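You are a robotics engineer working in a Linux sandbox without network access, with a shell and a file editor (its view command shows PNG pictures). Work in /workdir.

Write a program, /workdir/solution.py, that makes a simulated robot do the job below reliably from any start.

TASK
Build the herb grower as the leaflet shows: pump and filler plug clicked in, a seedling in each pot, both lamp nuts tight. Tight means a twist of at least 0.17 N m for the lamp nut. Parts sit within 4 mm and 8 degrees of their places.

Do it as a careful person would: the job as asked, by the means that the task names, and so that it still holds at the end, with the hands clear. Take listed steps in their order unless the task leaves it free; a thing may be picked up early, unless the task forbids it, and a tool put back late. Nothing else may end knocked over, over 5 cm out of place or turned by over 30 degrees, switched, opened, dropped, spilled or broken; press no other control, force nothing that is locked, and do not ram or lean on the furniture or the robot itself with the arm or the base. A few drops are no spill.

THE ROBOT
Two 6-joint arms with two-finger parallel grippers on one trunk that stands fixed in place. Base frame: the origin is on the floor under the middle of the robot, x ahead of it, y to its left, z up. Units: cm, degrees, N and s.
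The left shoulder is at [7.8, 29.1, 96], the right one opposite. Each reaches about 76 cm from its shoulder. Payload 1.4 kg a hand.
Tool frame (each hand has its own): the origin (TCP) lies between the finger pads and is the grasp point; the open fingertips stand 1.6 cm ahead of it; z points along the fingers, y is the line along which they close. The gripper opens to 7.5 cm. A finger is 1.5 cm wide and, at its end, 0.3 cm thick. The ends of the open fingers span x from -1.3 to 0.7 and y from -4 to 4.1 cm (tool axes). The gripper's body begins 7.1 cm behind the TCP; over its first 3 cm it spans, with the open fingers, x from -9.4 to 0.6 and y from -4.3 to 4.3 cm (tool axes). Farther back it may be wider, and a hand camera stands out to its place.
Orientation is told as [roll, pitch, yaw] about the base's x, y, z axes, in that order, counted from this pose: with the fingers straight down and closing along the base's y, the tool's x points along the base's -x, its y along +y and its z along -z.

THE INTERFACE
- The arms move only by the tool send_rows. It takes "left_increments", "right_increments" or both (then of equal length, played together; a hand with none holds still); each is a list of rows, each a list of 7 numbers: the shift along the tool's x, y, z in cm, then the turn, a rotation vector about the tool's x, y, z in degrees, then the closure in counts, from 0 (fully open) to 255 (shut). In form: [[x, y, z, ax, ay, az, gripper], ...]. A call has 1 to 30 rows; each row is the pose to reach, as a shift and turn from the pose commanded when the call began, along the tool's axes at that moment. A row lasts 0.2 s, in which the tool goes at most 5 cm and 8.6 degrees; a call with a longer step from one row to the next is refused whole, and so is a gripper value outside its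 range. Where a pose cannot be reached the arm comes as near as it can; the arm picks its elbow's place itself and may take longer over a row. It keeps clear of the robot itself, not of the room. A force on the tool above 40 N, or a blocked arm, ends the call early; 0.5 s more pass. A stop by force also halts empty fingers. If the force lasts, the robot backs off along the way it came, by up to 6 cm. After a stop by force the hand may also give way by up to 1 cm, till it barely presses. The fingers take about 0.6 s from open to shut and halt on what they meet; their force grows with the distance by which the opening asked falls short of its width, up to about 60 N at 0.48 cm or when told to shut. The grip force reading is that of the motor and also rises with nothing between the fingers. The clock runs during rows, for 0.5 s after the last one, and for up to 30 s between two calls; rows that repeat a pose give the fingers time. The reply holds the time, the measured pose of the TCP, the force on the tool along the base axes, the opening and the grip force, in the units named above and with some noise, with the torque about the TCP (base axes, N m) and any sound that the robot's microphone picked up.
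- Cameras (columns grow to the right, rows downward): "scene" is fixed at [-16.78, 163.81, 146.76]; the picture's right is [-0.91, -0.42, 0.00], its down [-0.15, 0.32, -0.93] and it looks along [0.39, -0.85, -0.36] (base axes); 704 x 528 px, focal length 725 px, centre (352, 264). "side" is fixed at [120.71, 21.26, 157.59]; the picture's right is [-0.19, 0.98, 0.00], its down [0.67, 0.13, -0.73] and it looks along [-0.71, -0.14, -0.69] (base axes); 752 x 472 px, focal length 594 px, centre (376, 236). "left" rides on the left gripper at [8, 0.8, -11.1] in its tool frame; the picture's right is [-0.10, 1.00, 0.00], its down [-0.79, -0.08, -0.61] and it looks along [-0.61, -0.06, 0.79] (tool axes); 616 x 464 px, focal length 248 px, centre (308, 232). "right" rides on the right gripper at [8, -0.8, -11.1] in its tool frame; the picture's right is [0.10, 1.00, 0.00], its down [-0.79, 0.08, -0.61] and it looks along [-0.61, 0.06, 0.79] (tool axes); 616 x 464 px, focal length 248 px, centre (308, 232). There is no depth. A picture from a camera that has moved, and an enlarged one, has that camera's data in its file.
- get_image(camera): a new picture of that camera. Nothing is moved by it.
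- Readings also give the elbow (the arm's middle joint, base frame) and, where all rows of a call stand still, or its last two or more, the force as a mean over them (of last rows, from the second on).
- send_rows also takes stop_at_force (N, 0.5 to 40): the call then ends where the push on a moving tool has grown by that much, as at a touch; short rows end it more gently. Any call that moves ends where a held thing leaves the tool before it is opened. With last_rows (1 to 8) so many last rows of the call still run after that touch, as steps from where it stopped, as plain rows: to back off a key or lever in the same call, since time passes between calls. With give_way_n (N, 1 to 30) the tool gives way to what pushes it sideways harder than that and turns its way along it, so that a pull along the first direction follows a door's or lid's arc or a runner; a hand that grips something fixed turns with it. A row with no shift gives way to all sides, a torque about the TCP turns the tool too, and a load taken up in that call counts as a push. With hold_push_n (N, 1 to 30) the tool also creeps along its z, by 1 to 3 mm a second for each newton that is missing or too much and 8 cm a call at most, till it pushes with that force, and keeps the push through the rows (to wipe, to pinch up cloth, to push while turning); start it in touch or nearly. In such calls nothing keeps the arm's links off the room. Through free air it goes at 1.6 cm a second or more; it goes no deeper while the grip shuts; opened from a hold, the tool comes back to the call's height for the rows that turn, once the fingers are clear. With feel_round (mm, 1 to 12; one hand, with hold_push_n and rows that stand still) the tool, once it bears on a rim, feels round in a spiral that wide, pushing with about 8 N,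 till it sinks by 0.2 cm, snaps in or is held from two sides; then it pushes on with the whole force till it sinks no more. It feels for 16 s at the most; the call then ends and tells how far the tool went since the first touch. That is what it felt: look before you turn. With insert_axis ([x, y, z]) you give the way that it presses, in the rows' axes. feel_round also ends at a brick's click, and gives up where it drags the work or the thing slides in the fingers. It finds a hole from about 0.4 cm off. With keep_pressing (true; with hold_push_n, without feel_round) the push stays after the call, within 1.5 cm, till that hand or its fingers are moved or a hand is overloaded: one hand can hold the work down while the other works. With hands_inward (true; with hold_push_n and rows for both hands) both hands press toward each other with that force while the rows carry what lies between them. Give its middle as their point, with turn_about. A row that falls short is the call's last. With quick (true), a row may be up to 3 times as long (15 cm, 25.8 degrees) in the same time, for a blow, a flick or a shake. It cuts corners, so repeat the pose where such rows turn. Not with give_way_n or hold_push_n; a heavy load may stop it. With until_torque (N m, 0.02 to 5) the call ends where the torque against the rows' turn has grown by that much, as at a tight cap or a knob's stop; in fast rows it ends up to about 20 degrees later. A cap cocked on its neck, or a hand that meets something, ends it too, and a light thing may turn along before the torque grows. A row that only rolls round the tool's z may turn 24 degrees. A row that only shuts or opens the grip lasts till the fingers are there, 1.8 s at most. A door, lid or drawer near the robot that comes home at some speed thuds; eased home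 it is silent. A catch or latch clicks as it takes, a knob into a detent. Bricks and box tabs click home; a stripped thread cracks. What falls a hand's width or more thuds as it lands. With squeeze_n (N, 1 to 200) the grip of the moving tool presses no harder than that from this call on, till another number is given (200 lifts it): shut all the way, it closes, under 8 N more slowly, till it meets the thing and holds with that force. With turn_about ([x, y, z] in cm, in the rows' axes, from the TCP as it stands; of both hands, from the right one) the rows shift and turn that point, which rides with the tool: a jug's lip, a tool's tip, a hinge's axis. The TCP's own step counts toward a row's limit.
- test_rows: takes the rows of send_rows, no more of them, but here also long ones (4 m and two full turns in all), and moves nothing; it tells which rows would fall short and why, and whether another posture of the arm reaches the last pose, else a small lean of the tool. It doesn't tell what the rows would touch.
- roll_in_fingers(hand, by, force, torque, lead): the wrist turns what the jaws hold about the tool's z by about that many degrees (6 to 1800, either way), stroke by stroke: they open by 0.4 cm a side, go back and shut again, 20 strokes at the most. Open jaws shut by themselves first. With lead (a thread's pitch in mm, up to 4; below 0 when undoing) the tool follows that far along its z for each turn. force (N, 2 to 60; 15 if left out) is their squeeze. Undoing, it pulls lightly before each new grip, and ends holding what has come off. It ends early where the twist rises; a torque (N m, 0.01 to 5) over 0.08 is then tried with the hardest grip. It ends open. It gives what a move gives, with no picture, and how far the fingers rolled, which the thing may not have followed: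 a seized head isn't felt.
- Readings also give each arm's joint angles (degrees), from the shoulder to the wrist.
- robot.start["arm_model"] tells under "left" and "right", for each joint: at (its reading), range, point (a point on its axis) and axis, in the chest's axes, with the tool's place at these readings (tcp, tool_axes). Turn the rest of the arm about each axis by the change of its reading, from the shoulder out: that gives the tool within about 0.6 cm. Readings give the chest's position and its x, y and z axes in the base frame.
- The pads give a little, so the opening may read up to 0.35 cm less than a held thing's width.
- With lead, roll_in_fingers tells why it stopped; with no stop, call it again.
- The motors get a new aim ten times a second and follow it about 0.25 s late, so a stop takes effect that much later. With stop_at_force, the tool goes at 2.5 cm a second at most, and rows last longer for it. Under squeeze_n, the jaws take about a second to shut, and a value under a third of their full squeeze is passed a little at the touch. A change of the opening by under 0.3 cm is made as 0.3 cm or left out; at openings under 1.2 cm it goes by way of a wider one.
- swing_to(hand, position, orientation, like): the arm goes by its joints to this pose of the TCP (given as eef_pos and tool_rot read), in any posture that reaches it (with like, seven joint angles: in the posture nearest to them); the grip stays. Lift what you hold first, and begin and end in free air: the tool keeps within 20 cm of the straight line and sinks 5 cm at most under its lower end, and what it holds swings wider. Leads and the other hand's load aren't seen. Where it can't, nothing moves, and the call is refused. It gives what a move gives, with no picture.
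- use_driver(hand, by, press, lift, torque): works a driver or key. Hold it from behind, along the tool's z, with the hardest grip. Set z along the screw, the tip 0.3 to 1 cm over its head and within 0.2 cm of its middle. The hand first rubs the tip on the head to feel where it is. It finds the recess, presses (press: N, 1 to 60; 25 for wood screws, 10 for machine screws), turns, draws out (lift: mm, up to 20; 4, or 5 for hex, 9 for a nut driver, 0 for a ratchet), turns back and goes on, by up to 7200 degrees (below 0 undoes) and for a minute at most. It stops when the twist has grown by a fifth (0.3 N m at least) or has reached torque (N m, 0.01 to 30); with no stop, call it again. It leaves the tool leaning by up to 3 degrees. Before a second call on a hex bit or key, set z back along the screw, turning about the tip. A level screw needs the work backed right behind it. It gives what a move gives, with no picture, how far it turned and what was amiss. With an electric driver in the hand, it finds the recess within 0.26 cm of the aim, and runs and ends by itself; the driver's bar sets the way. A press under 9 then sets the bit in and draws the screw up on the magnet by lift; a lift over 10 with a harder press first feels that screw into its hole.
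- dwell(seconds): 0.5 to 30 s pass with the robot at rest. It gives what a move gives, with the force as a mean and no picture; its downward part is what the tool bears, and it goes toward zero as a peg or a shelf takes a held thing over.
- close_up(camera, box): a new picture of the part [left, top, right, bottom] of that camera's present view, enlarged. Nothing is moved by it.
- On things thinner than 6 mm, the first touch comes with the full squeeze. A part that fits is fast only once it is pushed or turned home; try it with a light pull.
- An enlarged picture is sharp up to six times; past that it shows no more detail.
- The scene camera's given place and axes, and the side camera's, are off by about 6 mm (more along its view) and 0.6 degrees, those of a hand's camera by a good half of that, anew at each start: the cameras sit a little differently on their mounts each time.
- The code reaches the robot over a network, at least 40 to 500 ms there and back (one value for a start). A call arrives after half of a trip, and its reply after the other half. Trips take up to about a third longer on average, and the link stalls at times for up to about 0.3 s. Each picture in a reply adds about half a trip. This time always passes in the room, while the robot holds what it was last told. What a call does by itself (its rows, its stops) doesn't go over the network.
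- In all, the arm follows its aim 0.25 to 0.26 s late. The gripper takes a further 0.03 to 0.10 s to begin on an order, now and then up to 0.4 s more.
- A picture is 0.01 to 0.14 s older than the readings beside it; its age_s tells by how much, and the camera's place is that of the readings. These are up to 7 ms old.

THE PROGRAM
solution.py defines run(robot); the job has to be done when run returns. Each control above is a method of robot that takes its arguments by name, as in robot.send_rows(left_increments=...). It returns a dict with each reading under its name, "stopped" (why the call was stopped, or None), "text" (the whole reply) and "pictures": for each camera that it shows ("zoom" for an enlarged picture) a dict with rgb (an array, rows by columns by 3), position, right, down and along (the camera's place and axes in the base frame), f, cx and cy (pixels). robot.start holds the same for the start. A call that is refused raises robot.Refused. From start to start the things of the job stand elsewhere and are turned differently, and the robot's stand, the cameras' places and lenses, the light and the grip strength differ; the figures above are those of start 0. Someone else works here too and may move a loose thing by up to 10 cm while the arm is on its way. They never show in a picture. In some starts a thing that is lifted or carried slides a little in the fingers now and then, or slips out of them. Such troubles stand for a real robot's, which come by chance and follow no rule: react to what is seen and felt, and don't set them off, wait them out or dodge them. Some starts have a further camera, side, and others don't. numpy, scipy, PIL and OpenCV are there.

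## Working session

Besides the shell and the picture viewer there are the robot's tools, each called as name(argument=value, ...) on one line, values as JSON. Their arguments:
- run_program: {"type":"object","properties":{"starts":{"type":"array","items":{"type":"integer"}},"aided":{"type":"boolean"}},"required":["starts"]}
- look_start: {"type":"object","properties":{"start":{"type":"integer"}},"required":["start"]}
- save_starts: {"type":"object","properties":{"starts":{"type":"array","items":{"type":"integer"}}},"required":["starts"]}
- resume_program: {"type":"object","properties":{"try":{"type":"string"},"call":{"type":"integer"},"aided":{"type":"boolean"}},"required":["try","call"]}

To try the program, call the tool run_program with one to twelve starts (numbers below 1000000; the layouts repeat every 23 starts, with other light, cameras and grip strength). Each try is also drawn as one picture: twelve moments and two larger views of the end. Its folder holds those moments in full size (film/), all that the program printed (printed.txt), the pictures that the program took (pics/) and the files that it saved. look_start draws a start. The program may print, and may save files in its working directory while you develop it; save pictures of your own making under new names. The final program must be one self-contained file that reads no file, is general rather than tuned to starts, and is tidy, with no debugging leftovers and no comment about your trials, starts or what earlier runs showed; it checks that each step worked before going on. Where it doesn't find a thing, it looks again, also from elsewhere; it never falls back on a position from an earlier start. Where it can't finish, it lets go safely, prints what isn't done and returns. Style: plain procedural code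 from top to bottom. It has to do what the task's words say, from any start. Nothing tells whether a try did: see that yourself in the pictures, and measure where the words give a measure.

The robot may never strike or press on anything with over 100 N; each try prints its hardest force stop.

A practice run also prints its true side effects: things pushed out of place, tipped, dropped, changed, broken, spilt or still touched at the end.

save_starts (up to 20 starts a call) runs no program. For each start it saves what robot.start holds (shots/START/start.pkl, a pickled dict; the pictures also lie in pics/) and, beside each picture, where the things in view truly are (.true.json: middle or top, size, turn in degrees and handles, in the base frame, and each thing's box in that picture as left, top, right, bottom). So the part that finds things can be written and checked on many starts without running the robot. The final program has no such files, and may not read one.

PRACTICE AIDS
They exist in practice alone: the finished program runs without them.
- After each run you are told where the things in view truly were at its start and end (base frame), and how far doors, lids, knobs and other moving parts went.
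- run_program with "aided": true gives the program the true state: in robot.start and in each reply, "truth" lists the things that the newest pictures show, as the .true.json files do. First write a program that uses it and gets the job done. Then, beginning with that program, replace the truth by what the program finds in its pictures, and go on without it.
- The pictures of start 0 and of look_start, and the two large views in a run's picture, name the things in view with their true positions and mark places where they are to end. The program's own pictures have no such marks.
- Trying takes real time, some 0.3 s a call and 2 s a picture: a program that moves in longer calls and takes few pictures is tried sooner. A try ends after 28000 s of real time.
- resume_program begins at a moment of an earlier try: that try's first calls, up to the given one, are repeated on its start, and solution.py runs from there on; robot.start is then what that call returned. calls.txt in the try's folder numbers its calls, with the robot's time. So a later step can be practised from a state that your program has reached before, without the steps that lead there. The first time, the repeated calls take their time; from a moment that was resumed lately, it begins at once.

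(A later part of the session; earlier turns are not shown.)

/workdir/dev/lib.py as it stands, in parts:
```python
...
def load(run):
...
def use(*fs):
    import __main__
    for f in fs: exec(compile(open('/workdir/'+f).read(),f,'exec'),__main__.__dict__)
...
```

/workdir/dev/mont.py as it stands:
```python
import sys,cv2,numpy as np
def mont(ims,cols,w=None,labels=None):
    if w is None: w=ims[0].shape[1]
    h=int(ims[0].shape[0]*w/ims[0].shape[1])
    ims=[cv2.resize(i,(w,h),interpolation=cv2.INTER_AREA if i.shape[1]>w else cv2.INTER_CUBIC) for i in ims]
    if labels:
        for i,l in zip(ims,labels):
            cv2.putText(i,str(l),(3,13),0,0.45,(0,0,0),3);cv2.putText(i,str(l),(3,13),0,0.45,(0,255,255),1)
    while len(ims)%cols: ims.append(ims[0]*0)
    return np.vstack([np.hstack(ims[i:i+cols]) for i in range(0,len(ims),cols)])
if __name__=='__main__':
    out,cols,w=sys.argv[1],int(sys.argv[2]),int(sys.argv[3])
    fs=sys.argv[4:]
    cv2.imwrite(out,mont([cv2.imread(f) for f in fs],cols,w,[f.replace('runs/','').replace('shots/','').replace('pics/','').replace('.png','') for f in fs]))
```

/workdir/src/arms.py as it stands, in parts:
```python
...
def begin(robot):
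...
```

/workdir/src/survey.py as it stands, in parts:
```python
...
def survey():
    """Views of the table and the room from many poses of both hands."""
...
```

run_program(starts=[0,3,4,5,8,12,14,16,17,19,20,21], aided=true)

```text
start 0: the program ran to its end; ended at 43 s after 47 calls; force stops 0; side effects: none; picture: runs/011_start0/film.png
truly, at the start (base frame, cm): grower tank middle [52.0, 12.5, 77.9], turned -90.0 degrees; pot deck middle [64.5, 39.5, 76.4], turned -90.0 degrees; grow pot middle [42.3, 58.2, 75.8], turned 177.0 degrees; seedling plug middle [41.0, -22.0, 78.2], turned -85.0 degrees; grow pot middle [54.0, 43.0, 77.0], turned -90.0 degrees; seedling plug middle [46.2, -14.8, 78.2], turned -53.0 degrees; grow pot middle [43.6, 36.9, 77.0], turned -158.0 degrees; seedling plug middle [37.6, -27.7, 77.3], turned -103.0 degrees; grow pot middle [42.2, 14.3, 77.0], turned -91.0 degrees; seedling plug middle [66.8, -31.1, 77.3], turned -44.0 degrees; lamp post middle [60.6, -17.5, 76.4], turned -90.0 degrees; lamp post middle [60.6, -24.0, 76.4], turned -90.0 degrees; lamp bar middle [66.8, 5.0, 75.7], turned -90.0 degrees; water pump middle [48.1, 51.5, 76.2], turned -147.0 degrees; filler plug middle [37.0, 44.8, 74.9], turned 141.0 degrees; lamp nut middle [57.6, -10.5, 75.5], turned -115.0 degrees
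truly, at the end (base frame, cm): grower tank middle [52.0, 12.5, 77.9], turned -90.0 degrees; pot deck middle [64.5, 39.5, 76.4], turned -90.0 degrees; grow pot middle [42.3, 58.2, 75.8], turned 177.0 degrees; seedling plug middle [41.0, -22.0, 78.2], turned -85.0 degrees; grow pot middle [54.0, 43.0, 77.0], turned -90.0 degrees; seedling plug middle [46.2, -14.8, 78.2], turned -53.0 degrees; grow pot middle [43.6, 36.9, 77.0], turned -158.0 degrees; seedling plug middle [37.6, -27.7, 77.3], turned -103.0 degrees; grow pot middle [42.2, 14.3, 77.0], turned -91.0 degrees; seedling plug middle [66.8, -31.1, 77.3], turned -44.0 degrees; lamp post middle [60.6, -17.5, 76.4], turned -90.0 degrees; lamp post middle [60.6, -24.0, 76.4], turned -90.0 degrees; lamp bar middle [66.8, 5.0, 75.7], turned -90.0 degrees; water pump middle [48.1, 51.5, 76.2], turned -147.0 degrees; filler plug middle [37.0, 44.8, 74.9], turned 141.0 degrees; lamp nut middle [57.6, -10.5, 75.5], turned -115.0 degrees
real 68 s, cpu 2 s

start 3: the program ran to its end; ended at 43 s after 47 calls; force stops 0; side effects: none; picture: runs/011_start3/film.png
truly, at the start (base frame, cm): grower tank middle [57.0, 2.5, 77.9], turned -90.0 degrees; pot deck middle [69.5, 29.5, 76.4], turned -90.0 degrees; grow pot middle [49.2, 43.7, 77.0], turned -73.0 degrees; seedling plug middle [55.8, -41.2, 77.3], turned 77.0 degrees; grow pot middle [54.2, 33.5, 77.0], turned 63.0 degrees; seedling plug middle [42.4, -20.9, 77.3], turned 88.0 degrees; grow pot middle [46.9, 13.7, 77.0], turned -118.0 degrees; seedling plug middle [45.4, -37.4, 78.2], turned -164.0 degrees; grow pot middle [47.5, -2.0, 77.0], turned -55.0 degrees; seedling plug middle [53.2, -47.7, 77.3], turned 45.0 degrees;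 lamp post middle [65.6, -27.5, 76.4], turned -90.0 degrees; lamp post middle [65.6, -34.0, 76.4], turned -90.0 degrees; lamp bar middle [71.8, -5.0, 75.7], turned -90.0 degrees; water pump middle [51.8, 50.5, 75.3], turned -66.0 degrees; filler plug middle [42.9, 39.5, 75.0], turned -6.0 degrees; lamp nut middle [43.2, -28.5, 75.1], turned 55.0 degrees
truly, at the end (base frame, cm): grower tank middle [57.0, 2.5, 77.9], turned -90.0 degrees; pot deck middle [69.5, 29.5, 76.4], turned -90.0 degrees; grow pot middle [49.2, 43.7, 77.0], turned -73.0 degrees; seedling plug middle [55.8, -41.2, 77.3], turned 77.0 degrees; grow pot middle [54.2, 33.5, 77.0], turned 63.0 degrees; seedling plug middle [42.4, -20.9, 77.3], turned 88.0 degrees; grow pot middle [46.9, 13.7, 77.0], turned -118.0 degrees; seedling plug middle [45.4, -37.4, 78.2], turned -164.0 degrees; grow pot middle [47.5, -2.0, 77.0], turned -55.0 degrees; seedling plug middle [53.2, -47.7, 77.3], turned 45.0 degrees; lamp post middle [65.6, -27.5, 76.4], turned -90.0 degrees; lamp post middle [65.6, -34.0, 76.4], turned -90.0 degrees; lamp bar middle [71.8, -5.0, 75.7], turned -90.0 degrees; water pump middle [51.8, 50.5, 75.3], turned -66.0 degrees; filler plug middle [42.9, 39.5, 75.0], turned -6.0 degrees; lamp nut middle [43.2, -28.5, 75.1], turned 55.0 degrees
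real 57 s, cpu 2 s

start 4: the program ran to its end; ended at 47 s after 47 calls; force stops 0; side effects: none; picture: runs/011_start4/film.png
truly, at the start (base frame, cm): grower tank middle [52.0, 7.5, 77.9], turned -90.0 degrees; pot deck middle [64.5, 34.5, 76.4], turned -90.0 degrees; grow pot middle [44.6, 46.5, 77.0], turned -27.0 degrees; seedling plug middle [61.4, -40.1, 75.5], turned 8.0 degrees; grow pot middle [46.9, 37.0, 77.0], turned -83.0 degrees; seedling plug middle [54.9, -42.3, 77.3], turned -169.0 degrees; grow pot middle [34.5, 16.4, 75.8], turned -133.0 degrees; seedling plug middle [53.9, -15.5, 78.2], turned 88.0 degrees; grow pot middle [41.1, 28.7, 77.0], turned -135.0 degrees; seedling plug middle [49.1, -39.8, 77.3], turned -64.0 degrees; lamp post middle [60.6, -22.5, 76.4], turned -90.0 degrees; lamp post middle [60.6, -29.0, 76.4], turned -90.0 degrees; lamp bar middle [66.8, 0.0, 75.7], turned -90.0 degrees; water pump middle [47.2, 54.7, 75.3], turned 113.0 degrees; filler plug middle [41.4, 39.3, 75.8], turned -17.0 degrees; lamp nut middle [50.3, -33.9, 75.5], turned -179.0 degrees
truly, at the end (base frame, cm): grower tank middle [52.0, 7.5, 77.9], turned -90.0 degrees; pot deck middle [64.5, 34.5, 76.4], turned -90.0 degrees; grow pot middle [44.6, 46.5, 77.0], turned -27.0 degrees; seedling plug middle [61.4, -40.1, 75.5], turned 8.0 degrees; grow pot middle [46.9, 37.0, 77.0], turned -83.0 degrees; seedling plug middle [54.9, -42.3, 77.3], turned -169.0 degrees; grow pot middle [34.5, 16.4, 75.8], turned -133.0 degrees; seedling plug middle [53.9, -15.5, 78.2], turned 88.0 degrees; grow pot middle [41.1, 28.7, 77.0], turned -135.0 degrees; seedling plug middle [49.1, -39.8, 77.3], turned -64.0 degrees; lamp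 post middle [60.6, -22.5, 76.4], turned -90.0 degrees; lamp post middle [60.6, -29.0, 76.4], turned -90.0 degrees; lamp bar middle [66.8, 0.0, 75.7], turned -90.0 degrees; water pump middle [47.2, 54.7, 75.3], turned 113.0 degrees; filler plug middle [41.4, 39.3, 75.8], turned -17.0 degrees; lamp nut middle [50.3, -33.9, 75.5], turned -179.0 degrees
real 60 s, cpu 2 s

start 5: the program ran to its end; ended at 42 s after 47 calls; force stops 0; side effects: none; picture: runs/011_start5/film.png
truly, at the start (base frame, cm): grower tank middle [35.0, 45.6, 77.9], turned -45.0 degrees; pot deck middle [24.7, 73.5, 76.4], turned -45.0 degrees; grow pot middle [-2.8, 66.7, 77.0], turned 30.0 degrees; seedling plug middle [41.3, 22.5, 78.2], turned -148.0 degrees; grow pot middle [17.9, 66.7, 77.0], turned 70.0 degrees; seedling plug middle [70.0, 13.4, 77.3], turned -148.0 degrees; grow pot middle [20.3, 38.4, 76.1], turned -172.0 degrees; seedling plug middle [74.3, 23.1, 77.3], turned 11.0 degrees; grow pot middle [11.7, 52.6, 77.0], turned -105.0 degrees; seedling plug middle [66.9, 19.9, 78.2], turned -131.0 degrees; lamp post middle [62.3, 30.5, 76.4], turned -45.0 degrees; lamp post middle [66.9, 25.9, 76.4], turned -45.0 degrees; lamp bar middle [50.8, 50.8, 75.7], turned -45.0 degrees; water pump middle [-2.1, 78.1, 75.3], turned 124.0 degrees; filler plug middle [7.8, 63.9, 75.8], turned 21.0 degrees; lamp nut middle [57.0, 32.0, 75.5], turned -125.0 degrees
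truly, at the end (base frame, cm): grower tank middle [35.0, 45.6, 77.9], turned -45.0 degrees; pot deck middle [24.7, 73.5, 76.4], turned -45.0 degrees; grow pot middle [-2.8, 66.7, 77.0], turned 30.0 degrees; seedling plug middle [41.3, 22.5, 78.2], turned -148.0 degrees; grow pot middle [17.9, 66.7, 77.0], turned 70.0 degrees; seedling plug middle [70.0, 13.4, 77.3], turned -148.0 degrees; grow pot middle [20.3, 38.4, 76.1], turned -172.0 degrees; seedling plug middle [74.3, 23.1, 77.3], turned 11.0 degrees; grow pot middle [11.7, 52.6, 77.0], turned -105.0 degrees; seedling plug middle [66.9, 19.9, 78.2], turned -131.0 degrees; lamp post middle [62.3, 30.5, 76.4], turned -45.0 degrees; lamp post middle [66.9, 25.9, 76.4], turned -45.0 degrees; lamp bar middle [50.8, 50.8, 75.7], turned -45.0 degrees; water pump middle [-2.1, 78.1, 75.3], turned 124.0 degrees; filler plug middle [7.8, 63.9, 75.8], turned 21.0 degrees; lamp nut middle [57.0, 32.0, 75.5], turned -125.0 degrees
real 69 s, cpu 2 s

start 8: the program ran to its end; ended at 51 s after 47 calls; force stops 0; side effects: none; picture: runs/011_start8/film.png
truly, at the start (base frame, cm): grower tank middle [52.0, 17.5, 77.9], turned -90.0 degrees; pot deck middle [64.5, 44.5, 76.4], turned -90.0 degrees; grow pot middle [40.1, 65.3, 76.1], turned -12.0 degrees; seedling plug middle [44.6, -32.2, 77.3], turned 141.0 degrees; grow pot middle [55.3, 45.7, 77.0], turned -116.0 degrees; seedling plug middle [64.5, -25.8, 77.3], turned -85.0 degrees; grow pot middle [41.1, 32.5, 77.0], turned -118.0 degrees; seedling plug middle [52.3, -5.5, 78.2], turned -123.0 degrees; grow pot middle [35.7, 43.6, 75.8], turned 75.0 degrees; seedling plug middle [38.2, -29.9, 77.3], turned -33.0 degrees; lamp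 post middle [60.6, -12.5, 76.4], turned -90.0 degrees; lamp post middle [60.6, -19.0, 76.4], turned -90.0 degrees; lamp bar middle [66.8, 10.0, 75.7], turned -90.0 degrees; water pump middle [51.7, 63.3, 75.3], turned 84.0 degrees; filler plug middle [46.0, 47.5, 75.8], turned -90.0 degrees; lamp nut middle [40.0, -12.4, 75.5], turned 8.0 degrees
truly, at the end (base frame, cm): grower tank middle [52.0, 17.5, 77.9], turned -90.0 degrees; pot deck middle [64.5, 44.5, 76.4], turned -90.0 degrees; grow pot middle [40.1, 65.3, 76.1], turned -12.0 degrees; seedling plug middle [44.6, -32.2, 77.3], turned 141.0 degrees; grow pot middle [55.3, 45.7, 77.0], turned -116.0 degrees; seedling plug middle [64.5, -25.8, 77.3], turned -85.0 degrees; grow pot middle [41.1, 32.5, 77.0], turned -118.0 degrees; seedling plug middle [52.3, -5.5, 78.2], turned -123.0 degrees; grow pot middle [35.7, 43.6, 75.8], turned 75.0 degrees; seedling plug middle [38.2, -29.9, 77.3], turned -33.0 degrees; lamp post middle [60.6, -12.5, 76.4], turned -90.0 degrees; lamp post middle [60.6, -19.0, 76.4], turned -90.0 degrees; lamp bar middle [66.8, 10.0, 75.7], turned -90.0 degrees; water pump middle [51.7, 63.3, 75.3], turned 84.0 degrees; filler plug middle [46.0, 47.5, 75.8], turned -90.0 degrees; lamp nut middle [40.0, -12.4, 75.5], turned 8.0 degrees
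real 74 s, cpu 2 s

start 12: the program ran to its end; ended at 48 s after 47 calls; force stops 0; side effects: none; picture: runs/011_start12/film.png
truly, at the start (base frame, cm): grower tank middle [52.0, 7.5, 77.9], turned -90.0 degrees; pot deck middle [64.5, 34.5, 76.4], turned -90.0 degrees; grow pot middle [53.8, 49.0, 77.0], turned -82.0 degrees; seedling plug middle [55.9, -34.3, 78.2], turned -50.0 degrees; grow pot middle [54.2, 41.9, 77.0], turned -126.0 degrees; seedling plug middle [36.3, -22.8, 77.3], turned 45.0 degrees; grow pot middle [42.4, 19.1, 77.0], turned 158.0 degrees; seedling plug middle [65.4, -43.4, 75.5], turned 43.0 degrees; grow pot middle [55.8, 32.0, 77.0], turned 82.0 degrees; seedling plug middle [57.4, -37.9, 75.5], turned 153.0 degrees; lamp post middle [60.6, -22.5, 76.4], turned -90.0 degrees; lamp post middle [60.6, -29.0, 76.4], turned -90.0 degrees; lamp bar middle [66.8, 0.0, 75.7], turned -90.0 degrees; water pump middle [49.1, 56.1, 75.3], turned 61.0 degrees; filler plug middle [46.0, 37.5, 75.8], turned -90.0 degrees; lamp nut middle [49.3, -41.4, 74.6], turned 124.0 degrees
truly, at the end (base frame, cm): grower tank middle [52.0, 7.5, 77.9], turned -90.0 degrees; pot deck middle [64.5, 34.5, 76.4], turned -90.0 degrees; grow pot middle [53.8, 49.0, 77.0], turned -82.0 degrees; seedling plug middle [55.9, -34.3, 78.2], turned -50.0 degrees; grow pot middle [54.2, 41.9, 77.0], turned -126.0 degrees; seedling plug middle [36.3, -22.8, 77.3], turned 45.0 degrees; grow pot middle [42.4, 19.1, 77.0], turned 158.0 degrees; seedling plug middle [65.4, -43.4, 75.5], turned 43.0 degrees; grow pot middle [55.8, 32.0, 77.0], turned 82.0 degrees; seedling plug middle [57.4, -37.9, 75.5], turned 153.0 degrees; lamp post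 middle [60.6, -22.5, 76.4], turned -90.0 degrees; lamp post middle [60.6, -29.0, 76.4], turned -90.0 degrees; lamp bar middle [66.8, 0.0, 75.7], turned -90.0 degrees; water pump middle [49.1, 56.1, 75.3], turned 61.0 degrees; filler plug middle [46.0, 37.5, 75.8], turned -90.0 degrees; lamp nut middle [49.3, -41.4, 74.6], turned 124.0 degrees
real 73 s, cpu 2 s

start 14: the program ran to its end; ended at 64 s after 47 calls; force stops 0; side effects: none; picture: runs/011_start14/film.png
truly, at the start (base frame, cm): grower tank middle [52.0, 7.5, 77.9], turned -90.0 degrees; pot deck middle [64.5, 34.5, 76.4], turned -90.0 degrees; grow pot middle [45.5, 54.4, 76.1], turned 81.0 degrees; seedling plug middle [56.3, -40.7, 77.3], turned 6.0 degrees; grow pot middle [54.0, 38.0, 77.0], turned -90.0 degrees; seedling plug middle [63.7, -33.0, 78.2], turned 0.0 degrees; grow pot middle [36.2, 24.0, 76.1], turned -12.0 degrees; seedling plug middle [55.1, -32.7, 78.2], turned 180.0 degrees; grow pot middle [36.8, 33.4, 76.1], turned -173.0 degrees; seedling plug middle [37.8, -36.1, 77.3], turned 101.0 degrees; lamp post middle [60.6, -22.5, 76.4], turned -90.0 degrees; lamp post middle [60.6, -29.0, 76.4], turned -90.0 degrees; lamp bar middle [66.8, 0.0, 75.7], turned -90.0 degrees; water pump middle [42.1, 46.0, 76.2], turned 148.0 degrees; filler plug middle [46.6, 39.2, 75.8], turned -176.0 degrees; lamp nut middle [41.2, -18.0, 75.5], turned -68.0 degrees
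truly, at the end (base frame, cm): grower tank middle [52.0, 7.5, 77.9], turned -90.0 degrees; pot deck middle [64.5, 34.5, 76.4], turned -90.0 degrees; grow pot middle [45.5, 54.4, 76.1], turned 81.0 degrees; seedling plug middle [56.3, -40.7, 77.3], turned 6.0 degrees; grow pot middle [54.0, 38.0, 77.0], turned -90.0 degrees; seedling plug middle [63.7, -33.0, 78.2], turned 0.0 degrees; grow pot middle [36.2, 24.0, 76.1], turned -12.0 degrees; seedling plug middle [55.1, -32.7, 78.2], turned 180.0 degrees; grow pot middle [36.8, 33.4, 76.1], turned -173.0 degrees; seedling plug middle [37.8, -36.1, 77.3], turned 101.0 degrees; lamp post middle [60.6, -22.5, 76.4], turned -90.0 degrees; lamp post middle [60.6, -29.0, 76.4], turned -90.0 degrees; lamp bar middle [66.8, 0.0, 75.7], turned -90.0 degrees; water pump middle [42.1, 46.0, 76.2], turned 148.0 degrees; filler plug middle [46.6, 39.2, 75.8], turned -176.0 degrees; lamp nut middle [41.2, -18.0, 75.5], turned -68.0 degrees
real 85 s, cpu 2 s

start 16: the program ran to its end; ended at 44 s after 47 calls; force stops 0; side effects: none; picture: runs/011_start16/film.png
truly, at the start (base frame, cm): grower tank middle [52.0, 17.5, 77.9], turned -90.0 degrees; pot deck middle [64.5, 44.5, 76.4], turned -90.0 degrees; grow pot middle [44.0, 63.6, 75.8], turned -33.0 degrees; seedling plug middle [54.8, -33.8, 77.3], turned -48.0 degrees; grow pot middle [34.3, 48.0, 75.8], turned -99.0 degrees; seedling plug middle [36.6, -20.8, 77.3], turned -38.0 degrees; grow pot middle [42.6, 33.8, 77.0], turned 52.0 degrees; seedling plug middle [60.4, -3.4, 78.2], turned -30.0 degrees; grow pot middle [34.6, 25.9, 75.8], turned -54.0 degrees; seedling plug middle [45.3, -30.1, 77.3], turned -153.0 degrees; lamp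 post middle [60.6, -12.5, 76.4], turned -90.0 degrees; lamp post middle [60.6, -19.0, 76.4], turned -90.0 degrees; lamp bar middle [66.8, 10.0, 75.7], turned -90.0 degrees; water pump middle [50.8, 59.0, 76.2], turned 28.0 degrees; filler plug middle [49.4, 47.9, 75.8], turned 133.0 degrees; lamp nut middle [42.0, -15.6, 75.5], turned -95.0 degrees
truly, at the end (base frame, cm): grower tank middle [52.0, 17.5, 77.9], turned -90.0 degrees; pot deck middle [64.5, 44.5, 76.4], turned -90.0 degrees; grow pot middle [44.0, 63.6, 75.8], turned -33.0 degrees; seedling plug middle [54.8, -33.8, 77.3], turned -48.0 degrees; grow pot middle [34.3, 48.0, 75.8], turned -99.0 degrees; seedling plug middle [36.6, -20.8, 77.3], turned -38.0 degrees; grow pot middle [42.6, 33.8, 77.0], turned 52.0 degrees; seedling plug middle [60.4, -3.4, 78.2], turned -30.0 degrees; grow pot middle [34.6, 25.9, 75.8], turned -54.0 degrees; seedling plug middle [45.3, -30.1, 77.3], turned -153.0 degrees; lamp post middle [60.6, -12.5, 76.4], turned -90.0 degrees; lamp post middle [60.6, -19.0, 76.4], turned -90.0 degrees; lamp bar middle [66.8, 10.0, 75.7], turned -90.0 degrees; water pump middle [50.8, 59.0, 76.2], turned 28.0 degrees; filler plug middle [49.4, 47.9, 75.8], turned 133.0 degrees; lamp nut middle [42.0, -15.6, 75.5], turned -95.0 degrees
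real 68 s, cpu 2 s

start 17: the program ran to its end; ended at 45 s after 47 calls; force stops 0; side effects: none; picture: runs/011_start17/film.png
truly, at the start (base frame, cm): grower tank middle [52.0, 7.5, 77.9], turned -90.0 degrees; pot deck middle [64.5, 34.5, 76.4], turned -90.0 degrees; grow pot middle [47.8, 56.4, 76.1], turned -29.0 degrees; seedling plug middle [64.3, -34.2, 78.2], turned -150.0 degrees; grow pot middle [52.1, 41.4, 77.0], turned -86.0 degrees; seedling plug middle [40.0, -24.6, 78.2], turned 41.0 degrees; grow pot middle [41.5, 21.8, 77.0], turned -49.0 degrees; seedling plug middle [57.3, -12.7, 78.2], turned -17.0 degrees; grow pot middle [54.5, 30.5, 77.0], turned 54.0 degrees; seedling plug middle [42.6, -42.8, 77.3], turned -17.0 degrees; lamp post middle [60.6, -22.5, 76.4], turned -90.0 degrees; lamp post middle [60.6, -29.0, 76.4], turned -90.0 degrees; lamp bar middle [66.8, 0.0, 75.7], turned -90.0 degrees; water pump middle [44.0, 44.3, 76.2], turned -107.0 degrees; filler plug middle [38.1, 42.1, 75.3], turned 100.0 degrees; lamp nut middle [51.5, -35.2, 75.2], turned -116.0 degrees
truly, at the end (base frame, cm): grower tank middle [52.0, 7.5, 77.9], turned -90.0 degrees; pot deck middle [64.5, 34.5, 76.4], turned -90.0 degrees; grow pot middle [47.8, 56.4, 76.1], turned -29.0 degrees; seedling plug middle [64.3, -34.2, 78.2], turned -150.0 degrees; grow pot middle [52.1, 41.4, 77.0], turned -86.0 degrees; seedling plug middle [40.0, -24.6, 78.2], turned 41.0 degrees; grow pot middle [41.5, 21.8, 77.0], turned -49.0 degrees; seedling plug middle [57.3, -12.7, 78.2], turned -17.0 degrees; grow pot middle [54.5, 30.5, 77.0], turned 54.0 degrees; seedling plug middle [42.6, -42.8, 77.3], turned -17.0 degrees; lamp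 post middle [60.6, -22.5, 76.4], turned -90.0 degrees; lamp post middle [60.6, -29.0, 76.4], turned -90.0 degrees; lamp bar middle [66.8, 0.0, 75.7], turned -90.0 degrees; water pump middle [44.0, 44.3, 76.2], turned -107.0 degrees; filler plug middle [38.1, 42.1, 75.3], turned 100.0 degrees; lamp nut middle [51.5, -35.2, 75.2], turned -116.0 degrees
real 59 s, cpu 2 s

start 19: the program ran to its end; ended at 45 s after 47 calls; force stops 0; side effects: none; picture: runs/011_start19/film.png
truly, at the start (base frame, cm): grower tank middle [52.0, 7.5, 77.9], turned -90.0 degrees; pot deck middle [64.5, 34.5, 76.4], turned -90.0 degrees; grow pot middle [43.3, 54.6, 76.1], turned 88.0 degrees; seedling plug middle [41.8, -43.3, 77.3], turned 122.0 degrees; grow pot middle [54.6, 35.8, 77.0], turned 103.0 degrees; seedling plug middle [37.3, -24.2, 77.3], turned -57.0 degrees; grow pot middle [42.5, 12.5, 77.0], turned -10.0 degrees; seedling plug middle [61.6, -40.1, 75.5], turned -171.0 degrees; grow pot middle [35.0, 27.0, 75.8], turned -77.0 degrees; seedling plug middle [51.0, -12.9, 78.2], turned -64.0 degrees; lamp post middle [60.6, -22.5, 76.4], turned -90.0 degrees; lamp post middle [60.6, -29.0, 76.4], turned -90.0 degrees; lamp bar middle [66.8, 0.0, 75.7], turned -90.0 degrees; water pump middle [53.6, 54.6, 75.3], turned -16.0 degrees; filler plug middle [37.9, 35.3, 75.0], turned 79.0 degrees; lamp nut middle [39.1, -34.0, 75.5], turned -127.0 degrees
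truly, at the end (base frame, cm): grower tank middle [52.0, 7.5, 77.9], turned -90.0 degrees; pot deck middle [64.5, 34.5, 76.4], turned -90.0 degrees; grow pot middle [43.3, 54.6, 76.1], turned 88.0 degrees; seedling plug middle [41.8, -43.3, 77.3], turned 122.0 degrees; grow pot middle [54.6, 35.8, 77.0], turned 103.0 degrees; seedling plug middle [37.3, -24.2, 77.3], turned -57.0 degrees; grow pot middle [42.5, 12.5, 77.0], turned -10.0 degrees; seedling plug middle [61.6, -40.1, 75.5], turned -171.0 degrees; grow pot middle [35.0, 27.0, 75.8], turned -77.0 degrees; seedling plug middle [51.0, -12.9, 78.2], turned -64.0 degrees; lamp post middle [60.6, -22.5, 76.4], turned -90.0 degrees; lamp post middle [60.6, -29.0, 76.4], turned -90.0 degrees; lamp bar middle [66.8, 0.0, 75.7], turned -90.0 degrees; water pump middle [53.6, 54.6, 75.3], turned -16.0 degrees; filler plug middle [37.9, 35.3, 75.0], turned 79.0 degrees; lamp nut middle [39.1, -34.0, 75.5], turned -127.0 degrees
real 70 s, cpu 2 s

start 20: the program ran to its end; ended at 50 s after 47 calls; force stops 0; side effects: none; picture: runs/011_start20/film.png
truly, at the start (base frame, cm): grower tank middle [52.0, 2.5, 77.9], turned -90.0 degrees; pot deck middle [64.5, 29.5, 76.4], turned -90.0 degrees; grow pot middle [47.1, 50.7, 76.1], turned -122.0 degrees; seedling plug middle [37.0, -36.3, 77.3], turned -39.0 degrees; grow pot middle [51.0, 36.6, 77.0], turned -116.0 degrees; seedling plug middle [52.5, -42.1, 77.3], turned -109.0 degrees; grow pot middle [47.6, 24.1, 77.0], turned 178.0 degrees; seedling plug middle [53.5, -19.5, 78.2], turned -54.0 degrees; grow pot middle [34.9, 13.4, 75.8], turned -91.0 degrees; seedling plug middle [58.6, -44.7, 77.3], turned 123.0 degrees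; lamp post middle [60.6, -27.5, 76.4], turned -90.0 degrees; lamp post middle [60.6, -34.0, 76.4], turned -90.0 degrees; lamp bar middle [66.8, -5.0, 75.7], turned -90.0 degrees; water pump middle [51.3, 43.1, 76.2], turned 17.0 degrees; filler plug middle [37.9, 32.5, 75.2], turned 101.0 degrees; lamp nut middle [41.2, -27.3, 75.5], turned 163.0 degrees
truly, at the end (base frame, cm): grower tank middle [52.0, 2.5, 77.9], turned -90.0 degrees; pot deck middle [64.5, 29.5, 76.4], turned -90.0 degrees; grow pot middle [47.1, 50.7, 76.1], turned -122.0 degrees; seedling plug middle [37.0, -36.3, 77.3], turned -39.0 degrees; grow pot middle [51.0, 36.6, 77.0], turned -116.0 degrees; seedling plug middle [52.5, -42.1, 77.3], turned -109.0 degrees; grow pot middle [47.6, 24.1, 77.0], turned 178.0 degrees; seedling plug middle [53.5, -19.5, 78.2], turned -54.0 degrees; grow pot middle [34.9, 13.4, 75.8], turned -91.0 degrees; seedling plug middle [58.6, -44.7, 77.3], turned 123.0 degrees; lamp post middle [60.6, -27.5, 76.4], turned -90.0 degrees; lamp post middle [60.6, -34.0, 76.4], turned -90.0 degrees; lamp bar middle [66.8, -5.0, 75.7], turned -90.0 degrees; water pump middle [51.3, 43.1, 76.2], turned 17.0 degrees; filler plug middle [37.9, 32.5, 75.2], turned 101.0 degrees; lamp nut middle [66.6, -40.2, 75.2], turned 104.0 degrees
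real 63 s, cpu 2 s

start 21: the program ran to its end; ended at 51 s after 47 calls; force stops 0; side effects: none; picture: runs/011_start21/film.png
truly, at the start (base frame, cm): grower tank middle [47.0, 42.5, 77.9], turned -90.0 degrees; pot deck middle [59.5, 69.5, 76.4], turned -90.0 degrees; grow pot middle [41.9, 83.6, 77.0], turned 142.0 degrees; seedling plug middle [35.4, 16.6, 78.2], turned 0.0 degrees; grow pot middle [44.5, 74.6, 77.0], turned -119.0 degrees; seedling plug middle [56.6, 22.2, 78.2], turned 79.0 degrees; grow pot middle [35.6, 47.0, 77.0], turned 27.0 degrees; seedling plug middle [51.5, -4.5, 75.5], turned 173.0 degrees; grow pot middle [35.0, 55.0, 77.0], turned -79.0 degrees; seedling plug middle [59.2, 2.2, 78.2], turned -175.0 degrees; lamp post middle [55.6, 12.5, 76.4], turned -90.0 degrees; lamp post middle [55.6, 6.0, 76.4], turned -90.0 degrees; lamp bar middle [61.8, 35.0, 75.7], turned -90.0 degrees; water pump middle [35.2, 81.2, 76.2], turned 73.0 degrees; filler plug middle [32.9, 71.5, 75.0], turned 128.0 degrees; lamp nut middle [38.4, -6.2, 74.6], turned -56.0 degrees
truly, at the end (base frame, cm): grower tank middle [47.0, 42.5, 77.9], turned -90.0 degrees; pot deck middle [59.5, 69.5, 76.4], turned -90.0 degrees; grow pot middle [41.9, 83.6, 77.0], turned 142.0 degrees; seedling plug middle [35.4, 16.6, 78.2], turned 0.0 degrees; grow pot middle [44.5, 74.6, 77.0], turned -119.0 degrees; seedling plug middle [56.6, 22.2, 78.2], turned 79.0 degrees; grow pot middle [35.6, 47.0, 77.0], turned 27.0 degrees; seedling plug middle [51.5, -4.5, 75.5], turned 173.0 degrees; grow pot middle [35.0, 55.0, 77.0], turned -79.0 degrees; seedling plug middle [59.2, 2.2, 78.2], turned -175.0 degrees; lamp post middle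 [55.6, 12.5, 76.4], turned -90.0 degrees; lamp post middle [55.6, 6.0, 76.4], turned -90.0 degrees; lamp bar middle [61.8, 35.0, 75.7], turned -90.0 degrees; water pump middle [35.2, 81.2, 76.2], turned 73.0 degrees; filler plug middle [32.9, 71.5, 75.0], turned 128.0 degrees; lamp nut middle [38.4, -6.2, 74.6], turned -56.0 degrees
real 75 s, cpu 2 s
```

```bash
cd /workdir; ls -l --time-style=full-iso runs/011*/log.pkl | cut -c40-; ls runs/011_start0/pics | head -14 | tr '\n' ' '; cat >> dev/lib.py <<'E'
import time
SRC=['kin','geo','hand','parts','arms','see','fit','calib','survey','ground','find','plan','skills','job']
def useall(): use(*[f'src/{f}.py' for f in SRC if os.path.exists(f'/workdir/src/{f}.py')])
class Done(Exception): pass
class Replay:
    class Refused(Exception): pass
    def __init__(s,run):
        s.run=run; s.start,s.log=pickle.load(open(run+'/log.pkl','rb')); s.i=0; s.k=0
        s.fs=[f for f in sorted(glob.glob(run+'/pics/*.png')) if not os.path.basename(f).startswith('000_')]
    def __getattr__(s,name):
        def f(**kw):
            if s.i>=len(s.log): raise Done('end of log')
            n,k,r=s.log[s.i]; s.i+=1
            if n!=name or k.get('camera')!=kw.get('camera'): raise Done(f'diverged at {s.i}: {n} vs {name}')
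            r=dict(r,pictures={c:dict(p) for c,p in r['pictures'].items()})
            for p in r['pictures'].values(): p['rgb']=cv2.imread(s.fs[s.k])[...,::-1].copy(); s.k+=1
            return r
        return f
E
cat > dev/t1.py <<'E'
from lib import *
useall()
R=Replay('runs/011_start'+sys.argv[1]); begin(R); V=survey()
ims=[cv2.resize(np.where((cv2.morphologyEx(v['hidden'].astype(np.uint8),cv2.MORPH_GRADIENT,np.ones((3,3)))>0)[...,None],[0,0,255],v['rgb'][...,::-1]).astype(np.uint8),(256,193),interpolation=cv2.INTER_AREA) for v in V]
cv2.imwrite('tmp/g.png',np.vstack([np.hstack(ims[i:i+6]) for i in range(0,30,6)]))
E
rm -f tmp/g.png; OMP_NUM_THREADS=1 python dev/t1.py 4
```

```text
1-03 01:35:23.173310183 +0000 runs/011_start0/log.pkl
1-03 01:36:10.533308056 +0000 runs/011_start12/log.pkl
1-03 01:35:39.565309447 +0000 runs/011_start14/log.pkl
1-03 01:35:23.093310187 +0000 runs/011_start16/log.pkl
1-03 01:36:45.569306483 +0000 runs/011_start17/log.pkl
1-03 01:36:05.909308264 +0000 runs/011_start19/log.pkl
1-03 01:36:45.337306493 +0000 runs/011_start20/log.pkl
1-03 01:36:09.161308118 +0000 runs/011_start21/log.pkl
1-03 01:36:37.597306841 +0000 runs/011_start3/log.pkl
1-03 01:36:45.257306497 +0000 runs/011_start4/log.pkl
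1-03 01:36:05.645308276 +0000 runs/011_start5/log.pkl
1-03 01:35:28.589309940 +0000 runs/011_start8/log.pkl
000_left.json 000_left.png 000_right.json 000_right.png 000_scene.json 000_scene.png 000_side.json 000_side.png 002_left.json 002_left.png 003_right.json 003_right.png 006_left.json 006_left.png 
```

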